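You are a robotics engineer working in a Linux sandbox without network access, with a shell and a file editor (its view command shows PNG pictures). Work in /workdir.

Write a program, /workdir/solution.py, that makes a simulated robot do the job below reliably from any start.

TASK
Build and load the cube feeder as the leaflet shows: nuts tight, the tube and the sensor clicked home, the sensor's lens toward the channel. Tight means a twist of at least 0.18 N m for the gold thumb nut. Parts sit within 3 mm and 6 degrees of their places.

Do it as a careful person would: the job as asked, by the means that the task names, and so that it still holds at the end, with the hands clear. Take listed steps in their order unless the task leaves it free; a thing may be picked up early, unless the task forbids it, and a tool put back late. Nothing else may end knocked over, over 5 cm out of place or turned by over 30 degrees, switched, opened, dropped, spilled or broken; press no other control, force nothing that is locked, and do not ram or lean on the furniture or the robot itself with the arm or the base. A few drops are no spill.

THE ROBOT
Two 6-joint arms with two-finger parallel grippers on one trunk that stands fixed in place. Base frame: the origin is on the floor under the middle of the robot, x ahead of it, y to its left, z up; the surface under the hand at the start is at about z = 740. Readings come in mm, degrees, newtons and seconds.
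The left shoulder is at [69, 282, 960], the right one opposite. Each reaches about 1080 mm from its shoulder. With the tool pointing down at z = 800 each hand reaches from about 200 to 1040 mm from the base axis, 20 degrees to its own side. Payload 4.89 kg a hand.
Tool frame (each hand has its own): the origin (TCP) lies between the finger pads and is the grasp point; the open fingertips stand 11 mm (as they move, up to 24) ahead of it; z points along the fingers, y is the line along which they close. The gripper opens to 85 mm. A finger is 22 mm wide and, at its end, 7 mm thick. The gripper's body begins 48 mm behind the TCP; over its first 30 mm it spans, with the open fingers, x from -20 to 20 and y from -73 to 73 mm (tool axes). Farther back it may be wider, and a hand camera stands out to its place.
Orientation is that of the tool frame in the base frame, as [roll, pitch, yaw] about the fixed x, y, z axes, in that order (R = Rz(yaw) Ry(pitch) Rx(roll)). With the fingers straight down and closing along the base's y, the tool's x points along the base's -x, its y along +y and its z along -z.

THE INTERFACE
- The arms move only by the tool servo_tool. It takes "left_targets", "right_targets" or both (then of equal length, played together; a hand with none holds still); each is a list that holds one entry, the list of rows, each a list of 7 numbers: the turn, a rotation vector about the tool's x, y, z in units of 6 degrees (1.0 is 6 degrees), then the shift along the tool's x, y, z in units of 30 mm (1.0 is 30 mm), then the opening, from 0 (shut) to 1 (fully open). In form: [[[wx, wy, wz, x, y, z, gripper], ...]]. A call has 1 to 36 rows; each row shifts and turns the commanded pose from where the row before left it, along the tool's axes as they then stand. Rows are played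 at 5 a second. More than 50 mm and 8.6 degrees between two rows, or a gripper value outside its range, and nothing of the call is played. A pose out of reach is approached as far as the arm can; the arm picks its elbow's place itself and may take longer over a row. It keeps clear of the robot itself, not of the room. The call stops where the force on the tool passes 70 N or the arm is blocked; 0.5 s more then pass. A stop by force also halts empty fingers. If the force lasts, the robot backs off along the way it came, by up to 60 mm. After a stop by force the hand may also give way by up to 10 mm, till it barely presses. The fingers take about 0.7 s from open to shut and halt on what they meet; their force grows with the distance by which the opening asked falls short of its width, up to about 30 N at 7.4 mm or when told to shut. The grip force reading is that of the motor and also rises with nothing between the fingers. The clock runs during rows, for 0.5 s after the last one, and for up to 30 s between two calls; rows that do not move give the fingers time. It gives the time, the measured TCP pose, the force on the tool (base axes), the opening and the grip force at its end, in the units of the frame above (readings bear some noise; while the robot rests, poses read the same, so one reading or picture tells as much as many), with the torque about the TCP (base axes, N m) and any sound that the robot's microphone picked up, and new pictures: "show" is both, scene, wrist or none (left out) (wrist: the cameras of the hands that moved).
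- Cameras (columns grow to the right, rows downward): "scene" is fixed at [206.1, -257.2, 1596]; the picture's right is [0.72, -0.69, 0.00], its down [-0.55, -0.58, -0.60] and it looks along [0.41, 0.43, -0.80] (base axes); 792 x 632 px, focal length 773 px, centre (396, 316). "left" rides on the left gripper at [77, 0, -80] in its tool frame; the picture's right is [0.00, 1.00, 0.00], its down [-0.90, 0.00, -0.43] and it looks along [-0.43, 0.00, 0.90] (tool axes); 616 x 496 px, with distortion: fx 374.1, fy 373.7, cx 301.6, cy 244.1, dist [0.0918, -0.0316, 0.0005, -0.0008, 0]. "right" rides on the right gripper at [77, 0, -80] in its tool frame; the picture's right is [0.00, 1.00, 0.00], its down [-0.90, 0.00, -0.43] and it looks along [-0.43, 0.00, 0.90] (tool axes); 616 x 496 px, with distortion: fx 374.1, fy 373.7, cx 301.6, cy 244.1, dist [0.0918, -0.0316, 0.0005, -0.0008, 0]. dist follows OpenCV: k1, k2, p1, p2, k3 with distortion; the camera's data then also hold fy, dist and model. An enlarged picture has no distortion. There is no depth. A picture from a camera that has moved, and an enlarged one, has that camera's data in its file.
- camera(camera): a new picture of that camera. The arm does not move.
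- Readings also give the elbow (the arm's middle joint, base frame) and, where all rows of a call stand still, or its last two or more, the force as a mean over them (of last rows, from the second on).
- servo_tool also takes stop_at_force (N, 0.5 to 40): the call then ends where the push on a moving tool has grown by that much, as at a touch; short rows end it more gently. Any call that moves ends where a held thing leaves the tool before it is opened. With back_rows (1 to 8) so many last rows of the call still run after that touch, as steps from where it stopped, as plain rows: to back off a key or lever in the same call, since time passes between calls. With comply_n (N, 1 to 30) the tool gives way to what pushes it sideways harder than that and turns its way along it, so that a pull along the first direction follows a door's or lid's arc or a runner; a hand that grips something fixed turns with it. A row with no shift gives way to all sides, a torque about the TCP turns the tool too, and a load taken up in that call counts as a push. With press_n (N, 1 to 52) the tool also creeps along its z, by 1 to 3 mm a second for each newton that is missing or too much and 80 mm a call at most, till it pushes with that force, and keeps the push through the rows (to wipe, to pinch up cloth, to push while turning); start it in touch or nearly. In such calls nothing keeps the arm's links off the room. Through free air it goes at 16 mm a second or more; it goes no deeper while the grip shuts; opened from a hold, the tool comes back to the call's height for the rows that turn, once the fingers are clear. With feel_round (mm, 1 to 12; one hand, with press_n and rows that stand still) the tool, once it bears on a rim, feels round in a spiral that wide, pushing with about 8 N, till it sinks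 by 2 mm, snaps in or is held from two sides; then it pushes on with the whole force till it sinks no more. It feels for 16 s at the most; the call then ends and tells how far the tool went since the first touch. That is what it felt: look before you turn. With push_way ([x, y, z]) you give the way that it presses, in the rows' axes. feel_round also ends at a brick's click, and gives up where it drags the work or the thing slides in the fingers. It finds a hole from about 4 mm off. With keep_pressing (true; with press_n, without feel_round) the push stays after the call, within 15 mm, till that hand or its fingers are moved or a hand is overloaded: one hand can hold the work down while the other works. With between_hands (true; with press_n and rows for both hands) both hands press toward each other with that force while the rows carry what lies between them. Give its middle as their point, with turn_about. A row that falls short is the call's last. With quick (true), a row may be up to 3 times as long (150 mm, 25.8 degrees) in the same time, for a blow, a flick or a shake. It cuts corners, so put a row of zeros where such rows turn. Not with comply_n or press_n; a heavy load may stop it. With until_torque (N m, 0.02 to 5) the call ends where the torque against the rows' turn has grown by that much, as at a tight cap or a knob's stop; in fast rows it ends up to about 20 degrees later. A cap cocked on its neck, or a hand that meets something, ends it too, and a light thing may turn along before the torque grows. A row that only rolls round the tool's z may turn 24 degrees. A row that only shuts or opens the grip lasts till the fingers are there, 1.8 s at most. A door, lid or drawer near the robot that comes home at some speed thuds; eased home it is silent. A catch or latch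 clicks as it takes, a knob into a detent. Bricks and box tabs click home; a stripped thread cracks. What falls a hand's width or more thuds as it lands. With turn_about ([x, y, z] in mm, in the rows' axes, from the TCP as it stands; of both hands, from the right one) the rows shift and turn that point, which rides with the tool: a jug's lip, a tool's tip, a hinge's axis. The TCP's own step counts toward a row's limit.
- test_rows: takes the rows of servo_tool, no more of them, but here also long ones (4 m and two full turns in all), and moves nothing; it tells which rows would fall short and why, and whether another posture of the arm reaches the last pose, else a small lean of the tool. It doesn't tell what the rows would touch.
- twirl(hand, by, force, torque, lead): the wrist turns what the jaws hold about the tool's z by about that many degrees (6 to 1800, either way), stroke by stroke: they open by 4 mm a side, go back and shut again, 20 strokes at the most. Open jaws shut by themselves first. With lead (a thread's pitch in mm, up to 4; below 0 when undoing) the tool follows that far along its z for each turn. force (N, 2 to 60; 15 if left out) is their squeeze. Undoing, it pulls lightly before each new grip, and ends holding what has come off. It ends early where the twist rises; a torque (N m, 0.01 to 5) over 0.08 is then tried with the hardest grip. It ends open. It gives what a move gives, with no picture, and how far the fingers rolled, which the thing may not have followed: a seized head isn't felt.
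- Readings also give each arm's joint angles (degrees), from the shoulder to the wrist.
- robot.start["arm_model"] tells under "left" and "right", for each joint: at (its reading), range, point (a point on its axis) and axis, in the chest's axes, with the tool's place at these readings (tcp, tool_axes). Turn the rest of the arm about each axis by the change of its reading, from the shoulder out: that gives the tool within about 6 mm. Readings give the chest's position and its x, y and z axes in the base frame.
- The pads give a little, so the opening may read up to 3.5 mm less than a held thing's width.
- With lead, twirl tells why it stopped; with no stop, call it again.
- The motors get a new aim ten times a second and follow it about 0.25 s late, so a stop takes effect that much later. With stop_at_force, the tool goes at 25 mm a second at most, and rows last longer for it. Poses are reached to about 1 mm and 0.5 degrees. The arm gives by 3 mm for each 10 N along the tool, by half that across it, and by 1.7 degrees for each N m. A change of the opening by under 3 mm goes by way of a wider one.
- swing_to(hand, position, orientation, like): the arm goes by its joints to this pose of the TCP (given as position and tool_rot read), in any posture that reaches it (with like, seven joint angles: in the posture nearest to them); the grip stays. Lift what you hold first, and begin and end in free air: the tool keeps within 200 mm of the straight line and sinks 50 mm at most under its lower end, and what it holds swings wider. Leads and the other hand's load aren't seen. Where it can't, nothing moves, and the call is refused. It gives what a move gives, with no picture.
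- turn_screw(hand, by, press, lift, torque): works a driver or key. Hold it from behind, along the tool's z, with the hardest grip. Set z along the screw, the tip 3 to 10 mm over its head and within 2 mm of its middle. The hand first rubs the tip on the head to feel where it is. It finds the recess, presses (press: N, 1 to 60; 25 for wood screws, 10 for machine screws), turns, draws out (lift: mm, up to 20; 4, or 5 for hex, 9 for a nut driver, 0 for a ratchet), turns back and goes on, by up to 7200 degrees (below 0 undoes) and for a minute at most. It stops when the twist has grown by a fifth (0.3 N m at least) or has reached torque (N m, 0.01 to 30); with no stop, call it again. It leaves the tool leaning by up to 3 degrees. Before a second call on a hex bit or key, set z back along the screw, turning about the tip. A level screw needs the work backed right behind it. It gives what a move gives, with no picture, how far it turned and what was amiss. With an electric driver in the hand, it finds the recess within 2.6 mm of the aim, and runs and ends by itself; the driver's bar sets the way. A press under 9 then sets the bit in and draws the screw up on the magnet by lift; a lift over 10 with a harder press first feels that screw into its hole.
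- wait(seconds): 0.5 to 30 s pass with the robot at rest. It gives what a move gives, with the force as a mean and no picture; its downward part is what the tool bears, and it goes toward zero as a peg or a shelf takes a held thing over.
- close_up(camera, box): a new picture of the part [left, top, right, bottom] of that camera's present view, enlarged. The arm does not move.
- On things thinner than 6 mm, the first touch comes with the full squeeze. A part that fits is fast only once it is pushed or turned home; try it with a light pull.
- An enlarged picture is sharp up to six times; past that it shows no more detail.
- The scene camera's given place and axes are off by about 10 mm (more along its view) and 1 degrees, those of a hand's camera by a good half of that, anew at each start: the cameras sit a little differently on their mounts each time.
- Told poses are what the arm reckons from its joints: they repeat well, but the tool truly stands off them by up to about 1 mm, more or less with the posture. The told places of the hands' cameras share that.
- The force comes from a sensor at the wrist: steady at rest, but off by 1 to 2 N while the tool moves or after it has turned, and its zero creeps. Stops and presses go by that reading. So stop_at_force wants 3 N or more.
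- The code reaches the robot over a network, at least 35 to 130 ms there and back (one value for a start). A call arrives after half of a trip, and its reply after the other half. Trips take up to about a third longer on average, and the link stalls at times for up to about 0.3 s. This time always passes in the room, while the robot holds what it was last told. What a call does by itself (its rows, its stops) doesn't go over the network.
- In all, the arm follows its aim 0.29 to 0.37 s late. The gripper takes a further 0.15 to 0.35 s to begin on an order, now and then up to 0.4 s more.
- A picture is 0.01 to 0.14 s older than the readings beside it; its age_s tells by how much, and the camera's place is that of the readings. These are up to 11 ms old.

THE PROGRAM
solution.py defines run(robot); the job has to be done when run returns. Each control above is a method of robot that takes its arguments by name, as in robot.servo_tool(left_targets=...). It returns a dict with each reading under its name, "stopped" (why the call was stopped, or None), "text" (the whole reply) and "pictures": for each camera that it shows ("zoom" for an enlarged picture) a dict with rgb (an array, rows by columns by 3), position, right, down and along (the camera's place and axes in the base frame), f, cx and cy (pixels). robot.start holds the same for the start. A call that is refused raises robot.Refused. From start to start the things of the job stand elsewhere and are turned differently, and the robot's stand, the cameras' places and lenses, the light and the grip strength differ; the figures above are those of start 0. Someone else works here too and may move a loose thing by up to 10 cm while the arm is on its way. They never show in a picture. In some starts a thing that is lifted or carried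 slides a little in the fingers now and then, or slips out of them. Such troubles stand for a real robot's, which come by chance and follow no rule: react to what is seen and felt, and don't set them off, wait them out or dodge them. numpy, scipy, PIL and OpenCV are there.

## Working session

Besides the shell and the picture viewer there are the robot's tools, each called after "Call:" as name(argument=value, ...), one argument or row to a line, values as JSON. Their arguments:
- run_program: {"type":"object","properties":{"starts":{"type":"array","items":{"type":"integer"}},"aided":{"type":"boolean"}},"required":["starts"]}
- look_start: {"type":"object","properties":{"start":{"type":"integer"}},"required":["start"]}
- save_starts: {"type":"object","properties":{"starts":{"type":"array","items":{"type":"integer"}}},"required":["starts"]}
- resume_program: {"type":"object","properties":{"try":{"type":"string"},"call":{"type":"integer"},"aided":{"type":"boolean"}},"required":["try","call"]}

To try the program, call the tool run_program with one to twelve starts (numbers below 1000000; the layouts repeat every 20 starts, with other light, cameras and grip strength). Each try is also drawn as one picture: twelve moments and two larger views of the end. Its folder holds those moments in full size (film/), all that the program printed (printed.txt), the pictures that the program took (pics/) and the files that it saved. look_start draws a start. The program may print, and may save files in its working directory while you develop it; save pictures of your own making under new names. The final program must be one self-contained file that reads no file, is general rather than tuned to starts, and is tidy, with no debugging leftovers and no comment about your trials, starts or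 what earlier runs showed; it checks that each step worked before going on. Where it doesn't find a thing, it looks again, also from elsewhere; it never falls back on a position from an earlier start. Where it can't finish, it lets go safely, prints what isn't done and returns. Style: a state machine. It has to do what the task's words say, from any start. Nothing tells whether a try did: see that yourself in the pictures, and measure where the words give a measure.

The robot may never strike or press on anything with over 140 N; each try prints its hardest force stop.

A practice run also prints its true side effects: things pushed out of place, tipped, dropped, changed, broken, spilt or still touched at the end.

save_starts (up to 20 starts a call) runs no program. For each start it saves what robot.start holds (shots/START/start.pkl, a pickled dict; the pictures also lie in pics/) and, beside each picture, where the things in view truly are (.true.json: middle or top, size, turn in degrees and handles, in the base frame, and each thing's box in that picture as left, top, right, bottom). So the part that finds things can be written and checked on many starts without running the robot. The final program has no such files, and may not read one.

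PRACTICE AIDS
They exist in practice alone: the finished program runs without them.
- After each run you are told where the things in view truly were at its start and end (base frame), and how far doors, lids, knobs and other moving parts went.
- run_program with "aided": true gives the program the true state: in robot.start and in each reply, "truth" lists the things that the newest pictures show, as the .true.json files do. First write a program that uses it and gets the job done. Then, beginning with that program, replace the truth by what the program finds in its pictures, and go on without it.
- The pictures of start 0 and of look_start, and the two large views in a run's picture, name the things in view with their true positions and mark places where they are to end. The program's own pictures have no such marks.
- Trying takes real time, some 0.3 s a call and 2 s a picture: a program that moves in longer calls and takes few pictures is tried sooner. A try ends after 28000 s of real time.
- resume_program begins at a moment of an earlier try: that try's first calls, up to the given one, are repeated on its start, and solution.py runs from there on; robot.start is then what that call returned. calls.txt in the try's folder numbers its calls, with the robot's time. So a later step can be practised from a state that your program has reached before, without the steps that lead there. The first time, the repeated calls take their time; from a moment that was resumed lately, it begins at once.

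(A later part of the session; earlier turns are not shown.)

View /workdir/runs/002_start0/film.png

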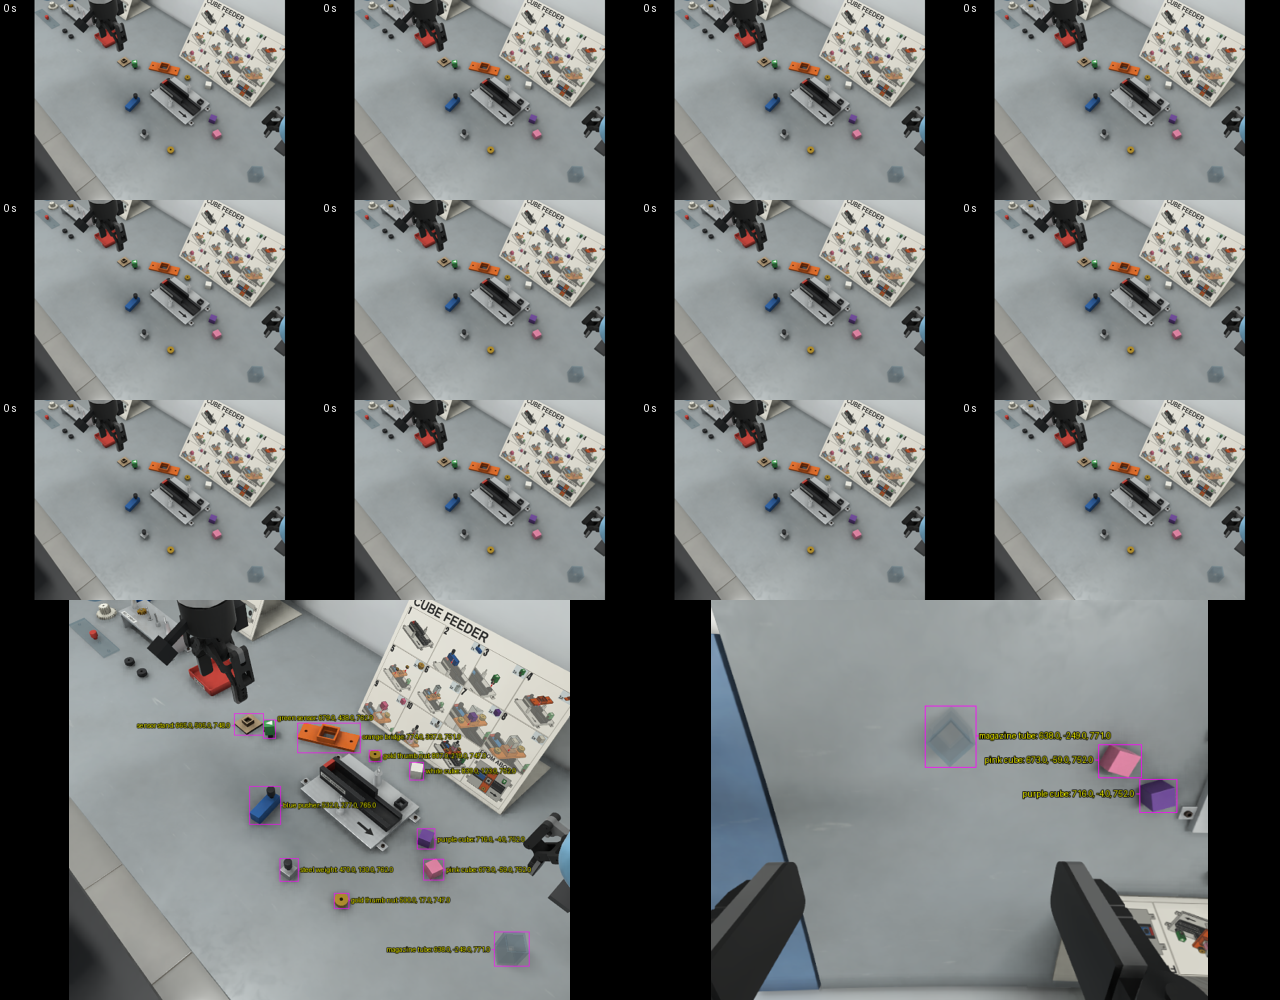

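View /workdir/runs/002_start0/pics/001_zoom.png

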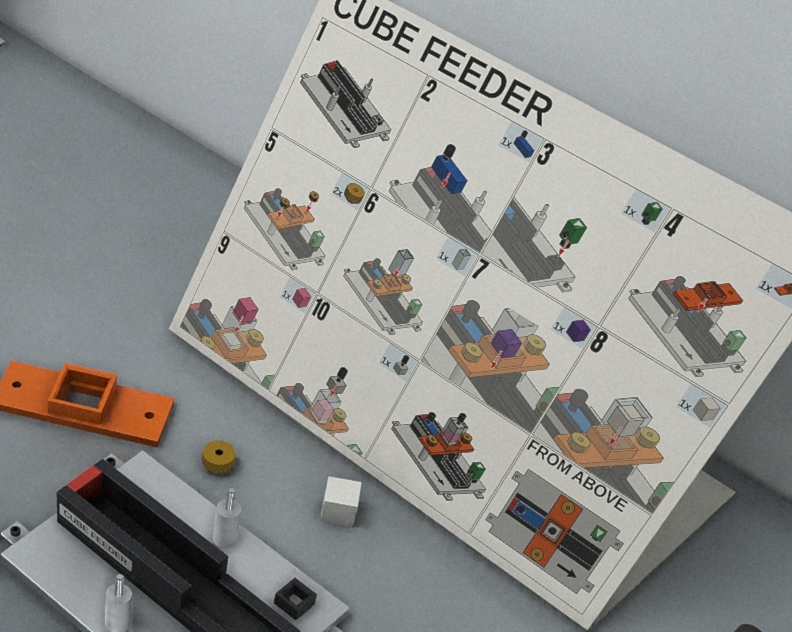

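View /workdir/runs/002_start0/pics/002_zoom.png

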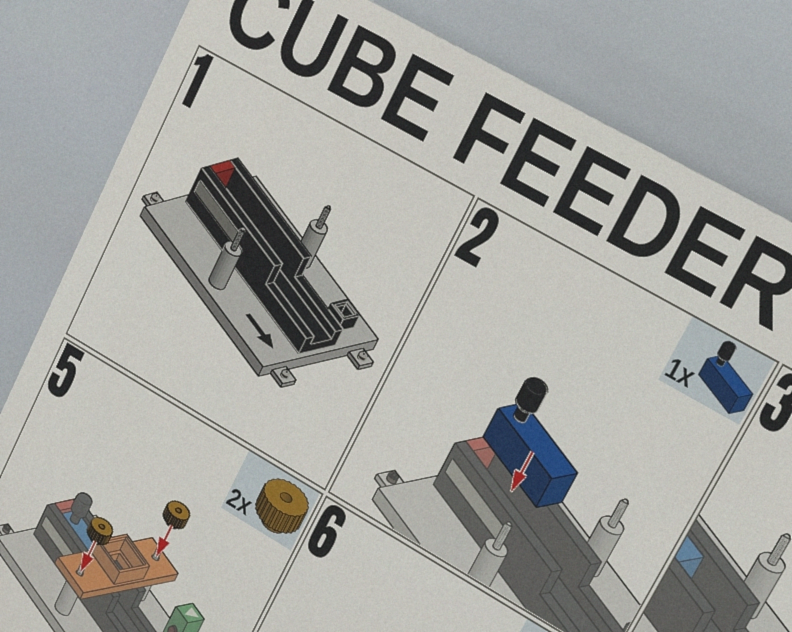

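View /workdir/runs/002_start0/pics/003_zoom.png

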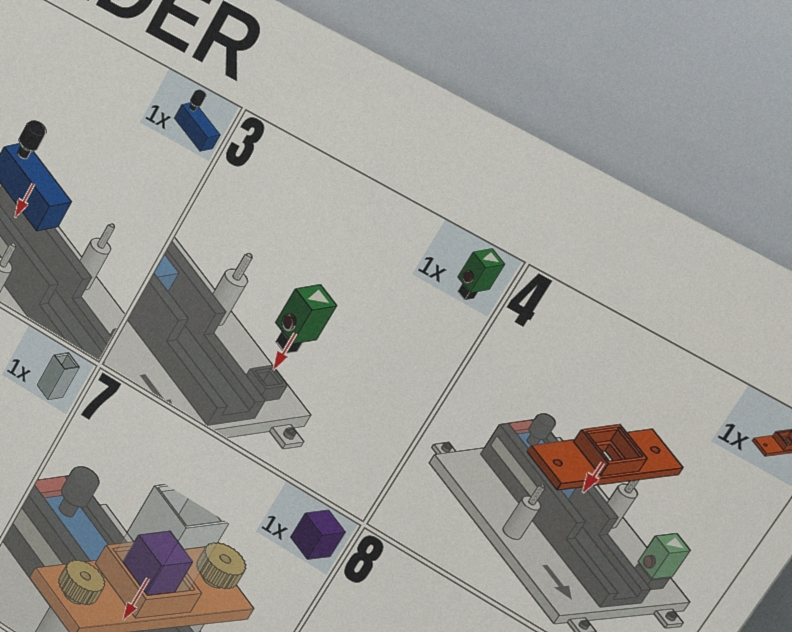

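View /workdir/runs/002_start0/pics/004_zoom.png

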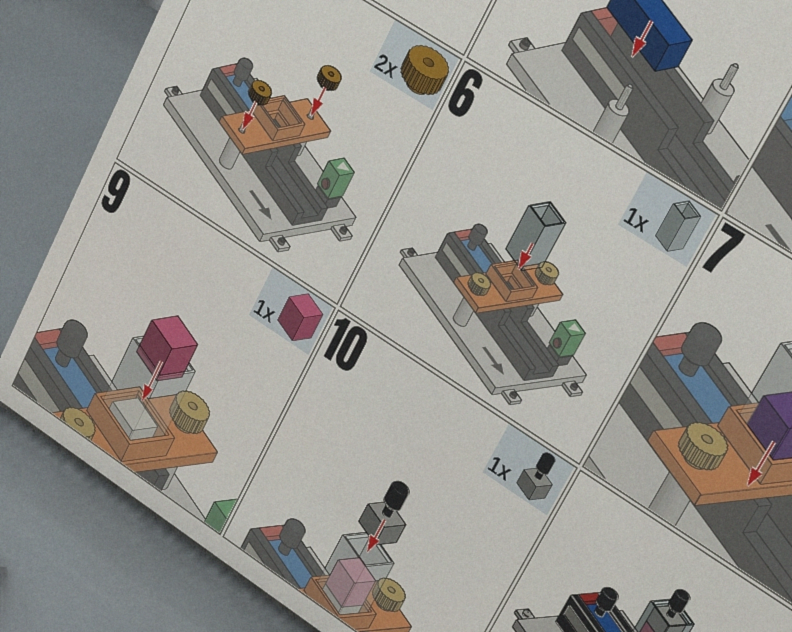

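View /workdir/runs/002_start0/pics/006_zoom.png

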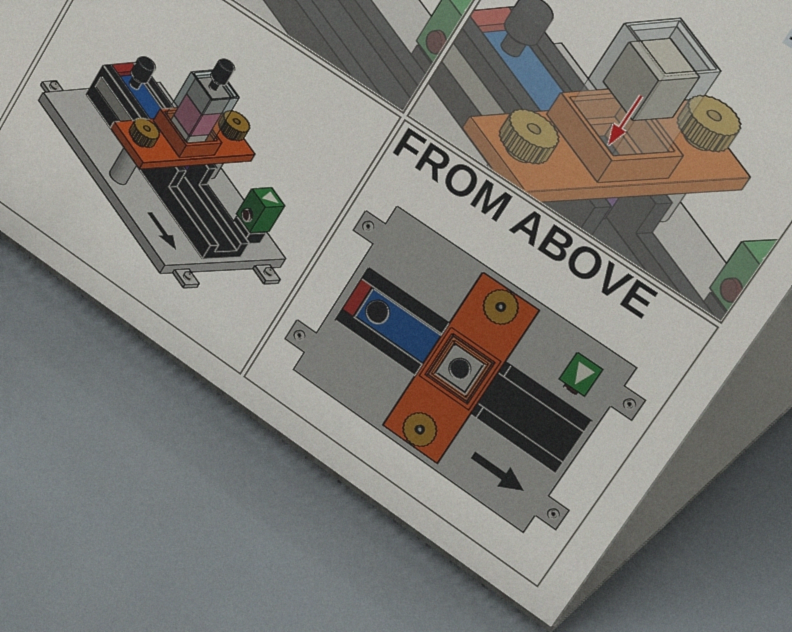

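View /workdir/runs/002_start0/pics/007_zoom.png

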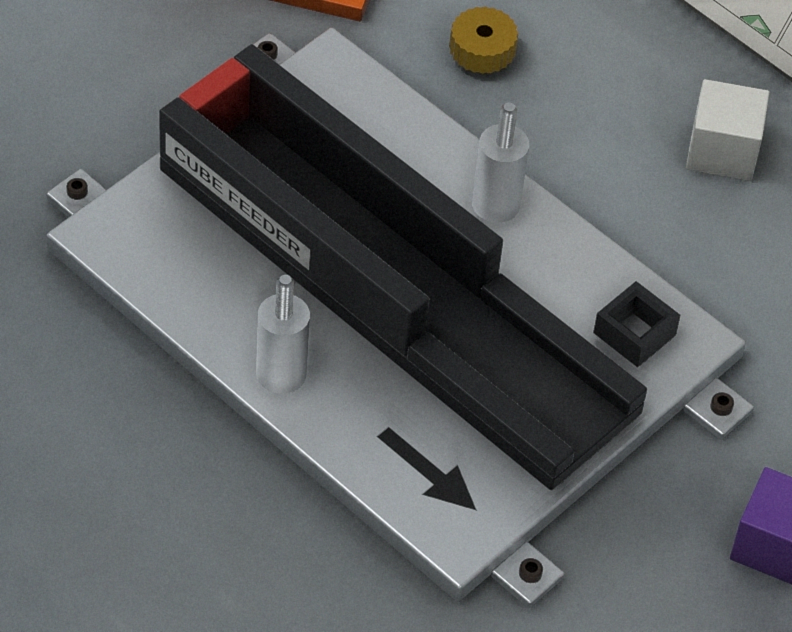

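```bash
cd /workdir; mkdir -p dev; cat > dev/ls.py <<'EOF'
import json,pickle,numpy as np
from PIL import Image
for s in range(20):
    T={}
    seen={}
    for c in ['scene','left','right']:
        for t in json.load(open(f'shots/{s}/pics/000_{c}.true.json'))['things']:
            k=(t['name'],tuple(t.get('centre',t.get('top',[0]))))
            T[k]=t; seen.setdefault(k,'');seen[k]+=c[0]
    st=pickle.load(open(f'shots/{s}/start.pkl','rb'))
    print(s,'L',st['left_position'],'R',st['right_position'],'cam',st['pictures']['scene']['position'],st['pictures']['scene']['f'],st['chest position'])
    print('   '+'; '.join(f"{t['name']} {[int(v) for v in t['centre']]} {int(t['yaw'])}{' TILT%d'%t['tilt'] if t['tilt'] else ''} {seen[k]}" for k,t in T.items()))
for g in range(5):
    im=Image.new('RGB',(792*2,632*2))
    for i in range(4):
        st=pickle.load(open(f'shots/{g*4+i}/start.pkl','rb'))
        im.paste(Image.fromarray(st['pictures']['scene']['rgb']),((i%2)*792,(i//2)*632))
    im.save(f'pics/scenes{g}.png')
EOF
python3 dev/ls.py
```

```text
0 L [515.1, 313.3, 1074.6] R [629.6, -254.8, 1013.2] cam [ 206.1 -257.2 1596. ] 772.9 [-0.0, -0.0, 960.1]
   blue pusher [532, 277, 765] -168 slr; orange bridge [774, 337, 751] 29 slr; purple cube [716, -4, 752] -70 slr; white cube [839, 123, 752] 33 slr; pink cube [673, -59, 752] 73 slr; steel weight [470, 130, 762] 9 slr; gold thumb nut [807, 219, 747] -107 slr; gold thumb nut [500, 17, 747] 39 slr; magazine tube [638, -249, 771] 133 slr; green sensor [679, 438, 762] -127 slr; sensor stand [665, 505, 748] -90 slr
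1 L [628.7, 260.2, 1090.2] R [549.5, -288.5, 1015.1] cam [ 330.9  791.9 1535.5] 831.3 [-0.2, -0.1, 960.0]
   blue pusher [531, 445, 765] -162 slr; orange bridge [818, 446, 751] -1 slr; purple cube [840, -289, 752] 151 slr; white cube [709, -154, 752] -33 slr; pink cube [645, -251, 752] 28 slr; steel weight [739, -224, 762] 125 slr; gold thumb nut [694, -55, 747] 118 slr; gold thumb nut [540, -64, 747] -121 slr; magazine tube [854, -141, 771] -139 slr; green sensor [601, 54, 762] -16 slr; sensor stand [715, 455, 748] -90 slr
2 L [569.1, 180.5, 1031.7] R [459.4, -374.7, 1043.1] cam [ 507.7 -629.2 1639.4] 868.2 [-0.1, -0.1, 960.0]
   blue pusher [898, -26, 765] -93 slr; orange bridge [699, 200, 751] -97 slr; purple cube [662, -23, 752] 2 slr; white cube [925, 121, 752] -154 slr; pink cube [525, -196, 752] -120 slr; steel weight [836, -158, 762] 53 slr; gold thumb nut [911, -280, 747] 49 slr; gold thumb nut [704, -283, 747] 81 slr; magazine tube [770, -353, 771] 87 slr; green sensor [971, 315, 762] 28 slr; sensor stand [765, 355, 748] -90 slr
3 L [608.7, 223.8, 1050.9] R [597.7, -244.4, 1063.1] cam [ 317.8  964.7 1695.3] 868.2 [0.1, 0.1, 960.1]
   blue pusher [807, 298, 765] 46 slr; orange bridge [680, 338, 751] -56 slr; purple cube [820, -14, 752] 63 slr; white cube [818, 201, 752] 153 slr; pink cube [947, -284, 752] -56 slr; steel weight [839, 52, 762] 147 slr; gold thumb nut [695, -202, 747] -52 slr; gold thumb nut [889, -175, 747] 57 slr; magazine tube [536, 68, 771] 173 slr; green sensor [518, 133, 762] -141 slr; sensor stand [665, 455, 748] -90 slr; feeder leaflet [974, 110, 873] -90 slr
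4 L [539.3, 153.0, 1069.1] R [581.5, -263.2, 1075.6] cam [ 196.7  602.5 1355.8] 692.9 [-0.1, 0.0, 960.1]
   blue pusher [864, 208, 765] 4 slr; orange bridge [553, 93, 751] -13 slr; purple cube [802, -292, 752] -106 slr; white cube [888, 73, 752] -29 slr; pink cube [523, -180, 752] 174 slr; steel weight [546, -122, 762] -46 slr; gold thumb nut [781, -101, 747] -80 slr; gold thumb nut [883, -186, 747] -110 slr; magazine tube [609, -79, 771] -130 slr; green sensor [862, 3, 762] -164 slr; sensor stand [715, 405, 748] -90 slr
5 L [635.9, 327.7, 1101.3] R [651.7, -235.1, 1035.4] cam [ 374.5  985.2 1570.2] 868.2 [0.0, -0.1, 960.0]
   blue pusher [865, 153, 765] 82 slr; orange bridge [639, 224, 751] -40 slr; purple cube [886, 21, 752] 101 slr; white cube [827, -168, 752] -163 slr; pink cube [693, -58, 752] -125 slr; steel weight [617, 49, 762] 40 slr; gold thumb nut [843, 69, 747] 174 slr; gold thumb nut [743, -257, 747] 140 slr; magazine tube [761, -84, 771] -97 slr; green sensor [572, 371, 762] -66 slr; sensor stand [715, 455, 748] -90 slr
6 L [639.5, 277.2, 1099.7] R [598.7, -237.8, 1097.1] cam [ 296.2  619.2 1440.3] 819.8 [0.1, -0.0, 960.1]
   blue pusher [663, 315, 765] 89 slr; orange bridge [470, 183, 751] 5 slr; purple cube [678, -273, 752] 153 slr; white cube [616, -262, 752] 78 slr; pink cube [764, -61, 752] 178 slr; steel weight [792, 87, 762] 12 slr; gold thumb nut [548, 55, 747] -64 slr; gold thumb nut [588, -167, 747] -109 slr; magazine tube [716, -154, 771] 38 slr; green sensor [609, 275, 762] 125 slr; sensor stand [615, 405, 748] -90 slr; feeder leaflet [926, 94, 873] -91 slr
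7 L [641.1, 268.1, 1086.0] R [679.5, -272.9, 1034.6] cam [ 413.2  -25.8 1742.8] 620.9 [-0.1, 0.2, 960.0]
   blue pusher [737, 223, 765] 74 slr; orange bridge [541, 162, 751] -81 slr; purple cube [511, 1, 752] 67 slr; white cube [838, 16, 752] -50 slr; pink cube [814, -80, 752] -74 slr; steel weight [732, -156, 762] -2 slr; gold thumb nut [794, -127, 747] -86 slr; gold thumb nut [491, -295, 747] -48 slr; magazine tube [486, -216, 771] -114 slr; green sensor [801, 148, 762] 107 slr; sensor stand [665, 355, 748] -90 slr; scrap tray [715, 550, 751] -93 slr
8 L [640.2, 285.8, 1012.2] R [676.2, -399.5, 1015.0] cam [ 160.8 1064.9 1597.8] 868.2 [-0.0, -0.2, 960.1]
   blue pusher [649, 339, 765] 116 slr; orange bridge [812, 396, 751] -178 slr; purple cube [656, -291, 752] -72 slr; white cube [861, 208, 752] -47 slr; pink cube [491, -97, 752] 98 slr; steel weight [700, -37, 762] 63 slr; gold thumb nut [676, -95, 747] 52 slr; gold thumb nut [591, -98, 747] -180 slr; magazine tube [734, -158, 771] -145 slr; green sensor [851, 288, 762] -11 slr; sensor stand [715, 455, 748] -90 slr; feeder leaflet [1007, 149, 873] -93 slr
9 L [582.0, 167.5, 1108.4] R [557.7, -226.2, 1045.1] cam [ 211.1  679.1 1496.7] 868.2 [-0.1, 0.0, 960.0]
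   blue pusher [663, 299, 765] -5 slr; orange bridge [855, 403, 751] -155 slr; purple cube [814, -152, 752] 92 slr; white cube [529, 0, 752] -6 slr; pink cube [806, -28, 752] 36 slr; steel weight [549, -149, 762] -93 slr; gold thumb nut [706, -279, 747] -51 slr; gold thumb nut [895, -281, 747] -113 slr; magazine tube [639, -111, 771] 85 slr; green sensor [486, 109, 762] -139 slr; sensor stand [665, 405, 748] -90 slr
10 L [517.2, 216.3, 1110.3] R [599.5, -323.3, 1107.4] cam [ 411.9  604.8 1464.6] 751.1 [0.1, 0.0, 960.1]
   blue pusher [560, 123, 765] 142 slr; orange bridge [763, 281, 751] 43 slr; purple cube [835, -44, 752] -25 slr; white cube [786, -114, 752] 102 slr; pink cube [875, 90, 752] 30 slr; steel weight [835, -121, 762] -123 slr; gold thumb nut [624, -63, 747] 53 slr; gold thumb nut [552, 25, 747] 79 slr; magazine tube [767, -216, 771] -176 slr; green sensor [542, 209, 762] 55 slr
11 L [635.7, 209.4, 1067.5] R [610.7, -252.5, 1060.8] cam [  60.8  608.5 1399.5] 868.2 [-0.1, -0.2, 959.8]
   blue pusher [525, 295, 765] -23 slr; orange bridge [723, 331, 751] -41 slr; purple cube [477, 72, 752] 48 slr; white cube [549, 32, 752] 156 slr; pink cube [688, -270, 752] -68 slr; steel weight [763, 0, 762] 45 slr; gold thumb nut [716, -135, 747] -15 slr; gold thumb nut [762, 150, 747] 171 slr; magazine tube [520, -229, 771] 14 slr; green sensor [523, 135, 762] -11 slr; sensor stand [615, 405, 748] -90 slr; feeder leaflet [924, 60, 873] -90 slr
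12 L [649.7, 152.2, 1050.4] R [510.4, -232.4, 1109.0] cam [  -36.2 -1019.5  2097.3] 868.2 [0.1, 0.1, 960.1]
   blue pusher [510, 319, 765] 131 slr; orange bridge [524, 176, 751] 50 slr; purple cube [818, 35, 752] -49 slr; white cube [582, -241, 752] 35 slr; pink cube [597, -161, 752] 144 slr; steel weight [553, -9, 762] 169 slr; gold thumb nut [738, -251, 747] 77 slr; gold thumb nut [658, -142, 747] 32 slr; magazine tube [739, -363, 771] -88 slr; green sensor [623, 260, 762] -169 slr; sensor stand [665, 355, 748] -90 slr; feeder leaflet [967, -11, 873] -94 slr
13 L [543.0, 326.4, 1017.9] R [531.0, -179.7, 1086.1] cam [ 331.6 -968.7 1545.6] 868.2 [0.0, -0.1, 960.0]
   blue pusher [527, 433, 765] -121 slr; orange bridge [824, 451, 751] -177 slr; purple cube [627, 114, 752] -142 slr; white cube [595, 212, 752] -168 slr; pink cube [526, 83, 752] 53 slr; steel weight [636, -109, 762] 13 slr; gold thumb nut [752, -281, 747] -44 slr; gold thumb nut [793, -69, 747] -124 slr; magazine tube [733, -223, 771] -68 slr; green sensor [634, 494, 762] -120 slr; sensor stand [715, 505, 748] -90 slr
14 L [555.8, 70.6, 1048.3] R [471.3, -366.3, 1047.3] cam [ 333.3  604.1 1413.4] 844.4 [-0.1, -0.0, 960.2]
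   blue pusher [658, 233, 765] -117 slr; orange bridge [450, 153, 751] -162 slr; purple cube [708, -273, 752] 125 slr; white cube [788, -311, 752] 121 slr; pink cube [596, -333, 752] 57 slr; steel weight [506, -24, 762] 25 slr; gold thumb nut [564, -181, 747] 51 slr; gold thumb nut [666, -181, 747] 12 slr; magazine tube [519, -110, 771] 126 slr; green sensor [598, 166, 762] 97 slr; feeder leaflet [908, 1, 873] -93 slr; sensor stand [615, 355, 748] -90 slr
15 L [511.7, 228.3, 1050.6] R [534.2, -295.6, 1066.9] cam [  90.9  989.8 1625. ] 868.2 [0.0, 0.1, 959.9]
   blue pusher [504, 129, 765] -158 slr; orange bridge [820, 312, 751] -171 slr; purple cube [717, -181, 752] -39 slr; white cube [593, 100, 752] -26 slr; pink cube [855, 58, 752] -159 slr; steel weight [901, -279, 762] 179 slr; gold thumb nut [873, -59, 747] -169 slr; gold thumb nut [611, -24, 747] 161 slr; magazine tube [589, -89, 771] 72 slr; green sensor [550, 257, 762] 100 slr; sensor stand [715, 455, 748] -90 slr
16 L [536.8, 274.0, 1042.7] R [515.7, -219.6, 1091.7] cam [ 526.9  263.5 1751.2] 840.9 [-0.1, 0.0, 959.9]
   blue pusher [593, 144, 765] -91 slr; orange bridge [836, 376, 751] 81 slr; purple cube [719, -84, 752] -119 slr; white cube [508, -28, 752] -126 slr; pink cube [633, -24, 752] -52 slr; steel weight [862, -11, 762] 141 slr; gold thumb nut [869, 188, 747] 112 slr; gold thumb nut [880, 54, 747] -40 slr; magazine tube [593, 46, 771] 73 slr; green sensor [662, 254, 762] 59 slr; sensor stand [715, 455, 748] -90 slr
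17 L [547.9, 117.4, 1047.3] R [628.4, -284.6, 1036.2] cam [ 289.5 -155.7 1775.4] 696.2 [0.0, 0.1, 960.0]
   blue pusher [592, 271, 765] -147 slr; orange bridge [836, 367, 751] 33 slr; purple cube [744, -329, 752] 171 slr; white cube [474, 78, 752] -108 slr; pink cube [646, -166, 752] 153 slr; steel weight [565, -159, 762] -144 slr; gold thumb nut [505, -183, 747] 118 slr; gold thumb nut [680, -244, 747] -102 slr; magazine tube [612, -101, 771] 135 slr; green sensor [666, 242, 762] 133 slr; feeder leaflet [865, -35, 873] -86 slr; sensor stand [615, 405, 748] -90 slr
18 L [625.2, 236.5, 1016.0] R [552.3, -228.3, 1041.2] cam [  70.5  621.1 1438.7] 868.2 [-0.0, 0.1, 959.9]
   blue pusher [538, 264, 765] 56 slr; orange bridge [722, 299, 751] 112 slr; purple cube [555, 35, 752] -82 slr; white cube [507, -130, 752] -95 slr; pink cube [530, -201, 752] 49 slr; steel weight [652, -105, 762] -153 slr; gold thumb nut [598, -238, 747] 53 slr; gold thumb nut [747, -142, 747] 140 slr; magazine tube [791, -237, 771] 15 slr; green sensor [781, 400, 762] 165 slr; sensor stand [615, 405, 748] -90 slr; feeder leaflet [918, 111, 873] -90 slr
19 L [579.5, 262.5, 1024.0] R [588.4, -147.6, 1097.7] cam [ 221.1 -601.2 1484.5] 868.2 [-0.1, -0.2, 960.0]
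   blue pusher [502, 305, 765] 151 slr; orange bridge [879, 303, 751] 95 slr; purple cube [540, 60, 752] -84 slr; white cube [652, -234, 752] 67 slr; pink cube [645, -52, 752] -104 slr; steel weight [751, -17, 762] -52 slr; gold thumb nut [760, 98, 747] -155 slr; gold thumb nut [746, -302, 747] 17 slr; magazine tube [506, -189, 771] -89 slr; green sensor [519, 232, 762] -23 slr; sensor stand [615, 455, 748] -90 slr; feeder leaflet [891, -29, 873] -91 slr
```

View /workdir/pics/scenes0.png

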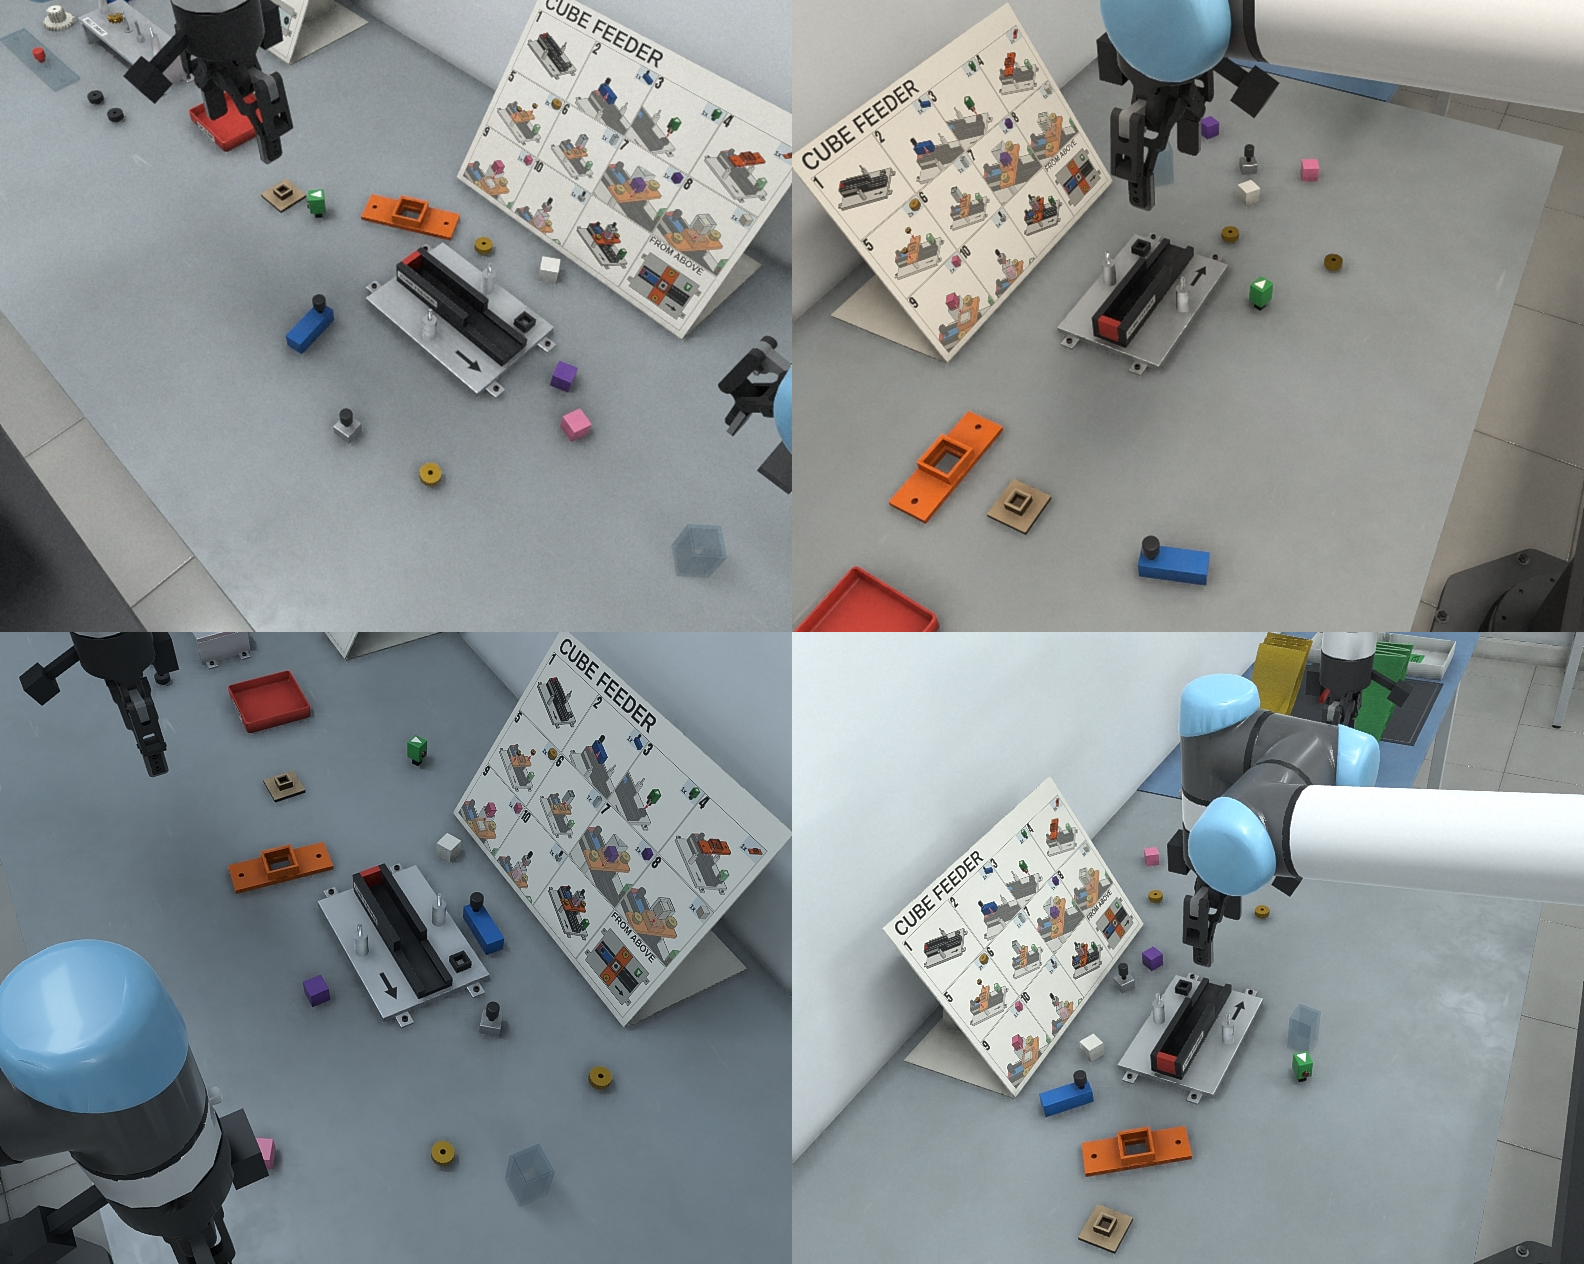

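View /workdir/pics/scenes1.png

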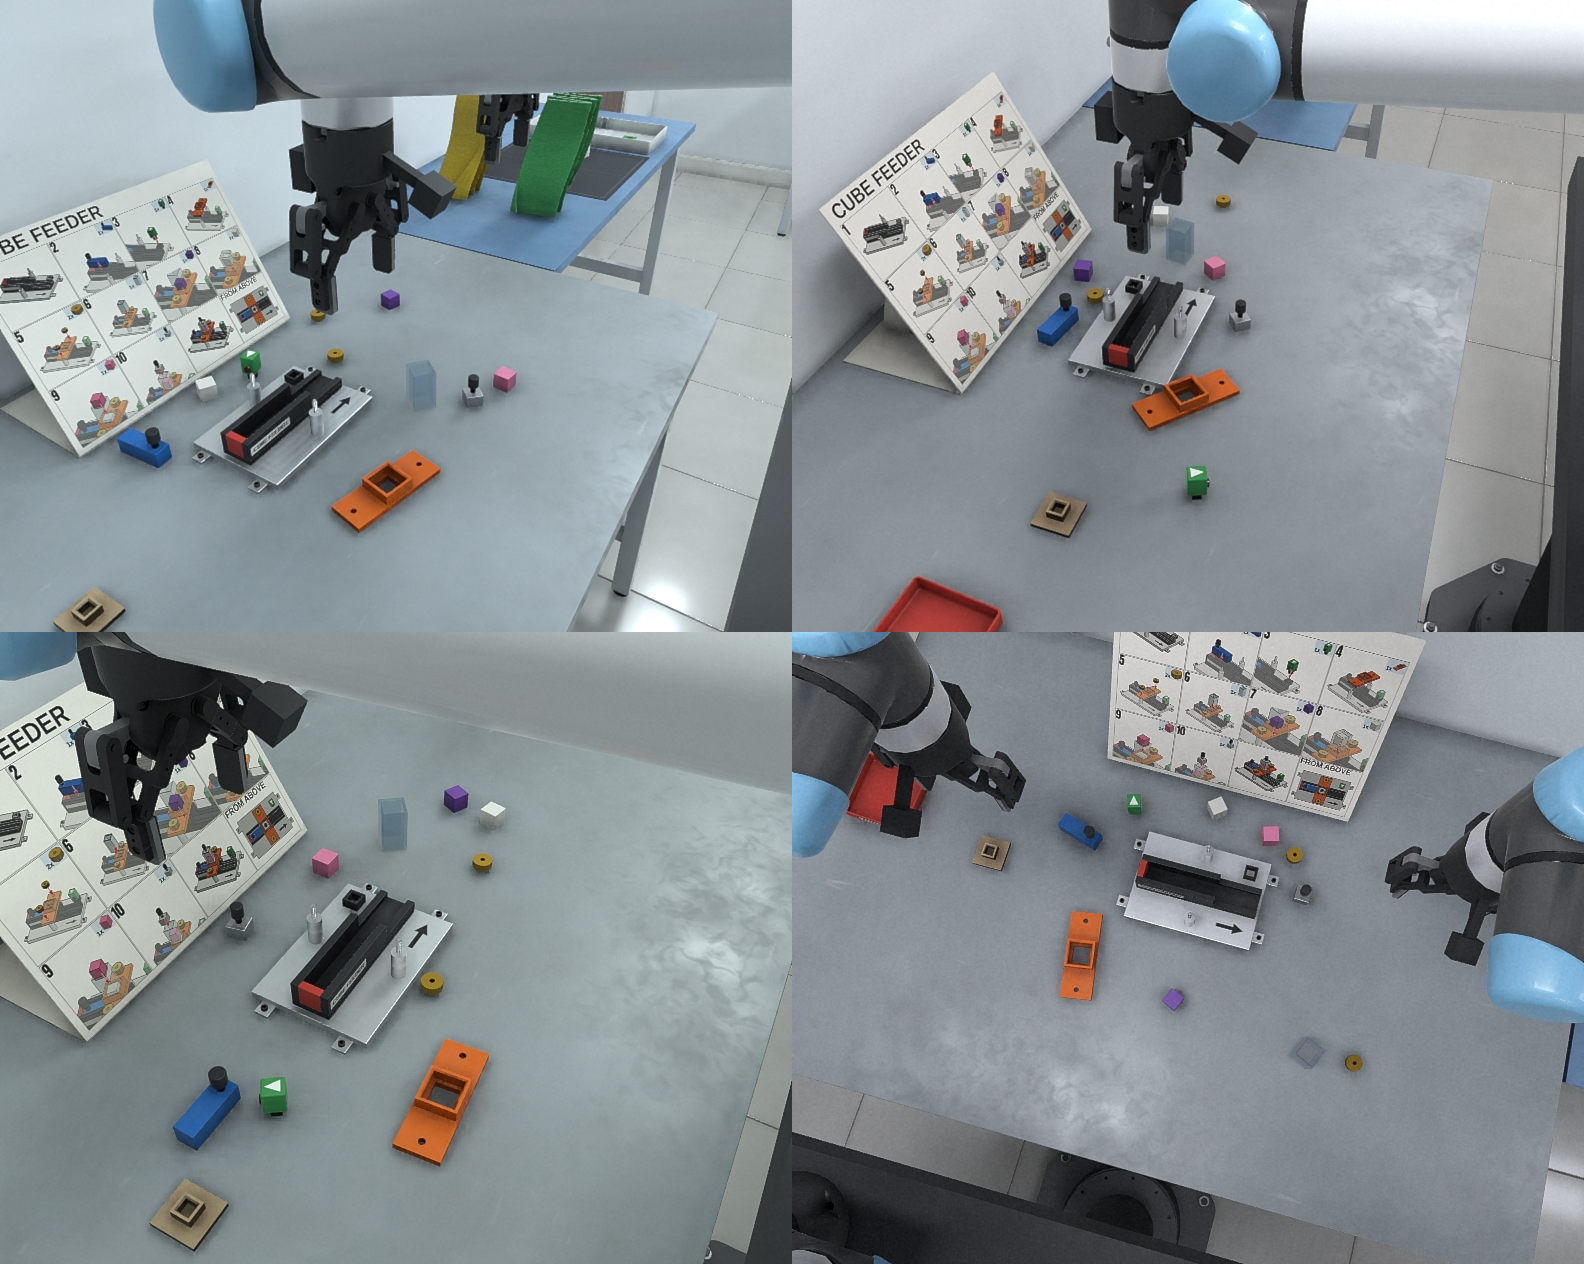

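```bash
cd /workdir; cat > dev/ls2.py <<'EOF'
import pickle
from PIL import Image
im=Image.new('RGB',(500*4,400*3))
for i in range(12):
    st=pickle.load(open(f'shots/{8+i}/start.pkl','rb'))
    im.paste(Image.fromarray(st['pictures']['scene']['rgb']).resize((500,400),Image.LANCZOS),((i%4)*500,(i//4)*400))
im.save('pics/scenesB.png')
im=Image.new('RGB',(400*5,322*4))
for i in range(20):
    st=pickle.load(open(f'shots/{i}/start.pkl','rb'))
    p=st['pictures']['left']
    im.paste(Image.fromarray(p['rgb']).resize((400,322),Image.LANCZOS),((i%5)*400,(i//5)*322))
    import numpy as np
    from scipy.spatial.transform import Rotation as Ro
    out=[]
    for h in ['left','right']:
        p=st['pictures'][h]
        R=Ro.from_euler('xyz',st[h+'_tool_rot'],degrees=True).as_matrix()
        out.append((np.round(R.T@(p['position']-st[h+'_position']),1).tolist(),np.round(R.T@p['along'],3).tolist(),p['f'],p.get('fy'),p['cx'],p['cy'],p.get('dist'),p['rgb'].shape))
    print(i,out[0],out[1][:3])
im.save('pics/lefts.png')
print(p.keys())
EOF
python3 dev/ls2.py; python3 -c "
import cv2,scipy,numpy;print(cv2.__version__,scipy.__version__,numpy.__version__)
import importlib
for m in ['matplotlib','torch','sklearn','numba','skimage','mujoco']:
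    try: importlib.import_module(m);print(m,'ok')
    except Exception as e: print(m,'no')
"; which gcc cc g++
```

```text
0 ([76.6, 0.8, -79.6], [-0.43, -0.0, 0.903], 374.1, 373.7, 301.6, 244.1, array([ 0.0918, -0.0316,  0.0005, -0.0008,  0.    ]), (496, 616, 3)) ([77.8, 0.2, -81.1], [-0.43, -0.0, 0.903], 374.1)
1 ([77.0, -1.0, -79.7], [-0.429, -0.0, 0.903], 374.1, 373.7, 301.6, 244.1, array([ 0.0918, -0.0316,  0.0005, -0.0008,  0.    ]), (496, 616, 3)) ([75.7, 0.2, -81.7], [-0.429, -0.0, 0.903], 374.1)
2 ([77.1, -0.5, -79.6], [-0.43, -0.002, 0.903], 374.1, 373.7, 301.6, 244.1, array([ 0.0918, -0.0316,  0.0005, -0.0008,  0.    ]), (496, 616, 3)) ([75.8, 0.0, -81.2], [-0.43, -0.001, 0.903], 374.1)
3 ([77.3, 0.8, -79.5], [-0.429, 0.0, 0.903], 374.1, 373.7, 301.6, 244.1, array([ 0.0918, -0.0316,  0.0005, -0.0008,  0.    ]), (496, 616, 3)) ([77.7, -0.5, -81.0], [-0.429, 0.001, 0.903], 374.1)
4 ([77.0, 0.7, -79.8], [-0.43, 0.001, 0.903], 374.1, 373.7, 301.6, 244.1, array([ 0.0918, -0.0316,  0.0005, -0.0008,  0.    ]), (496, 616, 3)) ([77.6, -0.9, -81.4], [-0.431, 0.001, 0.902], 374.1)
5 ([78.2, 0.3, -79.5], [-0.43, -0.0, 0.903], 374.1, 373.7, 301.6, 244.1, array([ 0.0918, -0.0316,  0.0005, -0.0008,  0.    ]), (496, 616, 3)) ([76.7, -1.0, -81.2], [-0.429, 0.001, 0.903], 374.1)
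6 ([76.8, 0.4, -79.6], [-0.43, -0.001, 0.903], 374.1, 373.7, 301.6, 244.1, array([ 0.0918, -0.0316,  0.0005, -0.0008,  0.    ]), (496, 616, 3)) ([77.8, -0.3, -80.9], [-0.431, -0.001, 0.902], 374.1)
7 ([76.9, 0.8, -79.5], [-0.43, 0.002, 0.903], 374.1, 373.7, 301.6, 244.1, array([ 0.0918, -0.0316,  0.0005, -0.0008,  0.    ]), (496, 616, 3)) ([83.3, -0.2, -78.3], [-0.43, 0.002, 0.903], 374.1)
8 ([77.0, 0.7, -79.8], [-0.431, 0.001, 0.902], 374.1, 373.7, 301.6, 244.1, array([ 0.0918, -0.0316,  0.0005, -0.0008,  0.    ]), (496, 616, 3)) ([77.7, -0.4, -80.8], [-0.431, 0.001, 0.902], 374.1)
9 ([77.2, -0.7, -79.5], [-0.43, -0.001, 0.903], 374.1, 373.7, 301.6, 244.1, array([ 0.0918, -0.0316,  0.0005, -0.0008,  0.    ]), (496, 616, 3)) ([75.7, -0.4, -81.6], [-0.43, -0.001, 0.903], 374.1)
10 ([76.6, 0.7, -79.6], [-0.429, 0.001, 0.903], 374.1, 373.7, 301.6, 244.1, array([ 0.0918, -0.0316,  0.0005, -0.0008,  0.    ]), (496, 616, 3)) ([77.6, 0.3, -81.3], [-0.429, 0.001, 0.904], 374.1)
11 ([77.5, -0.7, -79.4], [-0.43, -0.001, 0.903], 374.1, 373.7, 301.6, 244.1, array([ 0.0918, -0.0316,  0.0005, -0.0008,  0.    ]), (496, 616, 3)) ([75.9, -0.4, -81.4], [-0.43, 0.0, 0.903], 374.1)
12 ([77.5, 0.5, -79.6], [-0.429, 0.001, 0.904], 374.1, 373.7, 301.6, 244.1, array([ 0.0918, -0.0316,  0.0005, -0.0008,  0.    ]), (496, 616, 3)) ([77.1, -1.1, -81.5], [-0.429, 0.0, 0.903], 374.1)
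13 ([77.0, -0.4, -79.7], [-0.43, 0.001, 0.903], 374.1, 373.7, 301.6, 244.1, array([ 0.0918, -0.0316,  0.0005, -0.0008,  0.    ]), (496, 616, 3)) ([76.1, 0.6, -81.0], [-0.43, 0.001, 0.903], 374.1)
14 ([76.6, 0.6, -79.4], [-0.43, 0.0, 0.903], 374.1, 373.7, 301.6, 244.1, array([ 0.0918, -0.0316,  0.0005, -0.0008,  0.    ]), (496, 616, 3)) ([78.0, -0.3, -81.0], [-0.43, 0.002, 0.903], 374.1)
15 ([77.5, -0.4, -79.4], [-0.431, 0.0, 0.902], 374.1, 373.7, 301.6, 244.1, array([ 0.0918, -0.0316,  0.0005, -0.0008,  0.    ]), (496, 616, 3)) ([76.2, -0.6, -80.9], [-0.432, 0.0, 0.902], 374.1)
16 ([77.6, -0.2, -79.5], [-0.43, -0.0, 0.903], 374.1, 373.7, 301.6, 244.1, array([ 0.0918, -0.0316,  0.0005, -0.0008,  0.    ]), (496, 616, 3)) ([76.4, -0.7, -81.2], [-0.43, -0.0, 0.903], 374.1)
17 ([77.3, 0.4, -79.5], [-0.431, 0.001, 0.902], 374.1, 373.7, 301.6, 244.1, array([ 0.0918, -0.0316,  0.0005, -0.0008,  0.    ]), (496, 616, 3)) ([77.0, -0.8, -81.1], [-0.431, 0.001, 0.903], 374.1)
18 ([77.2, -0.7, -79.7], [-0.429, -0.001, 0.904], 374.1, 373.7, 301.6, 244.1, array([ 0.0918, -0.0316,  0.0005, -0.0008,  0.    ]), (496, 616, 3)) ([76.1, 0.2, -81.1], [-0.429, -0.001, 0.903], 374.1)
19 ([76.3, -0.5, -79.4], [-0.429, -0.001, 0.903], 374.1, 373.7, 301.6, 244.1, array([ 0.0918, -0.0316,  0.0005, -0.0008,  0.    ]), (496, 616, 3)) ([76.9, 1.0, -81.2], [-0.429, -0.001, 0.903], 374.1)
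dict_keys(['position', 'right', 'down', 'along', 'f', 'cx', 'cy', 'fy', 'dist', 'model', 'age_s', 'rgb'])
4.12.0 1.16.1 2.3.5
matplotlib no
torch no
sklearn no
numba no
skimage no
mujoco okwhich: no gcc in (/usr/local/sbin:/usr/local/bin:/usr/sbin:/usr/bin:/sbin:/bin)
which: no cc in (/usr/local/sbin:/usr/local/bin:/usr/sbin:/usr/bin:/sbin:/bin)
which: no g++ in (/usr/local/sbin:/usr/local/bin:/usr/sbin:/usr/bin:/sbin:/bin)
```

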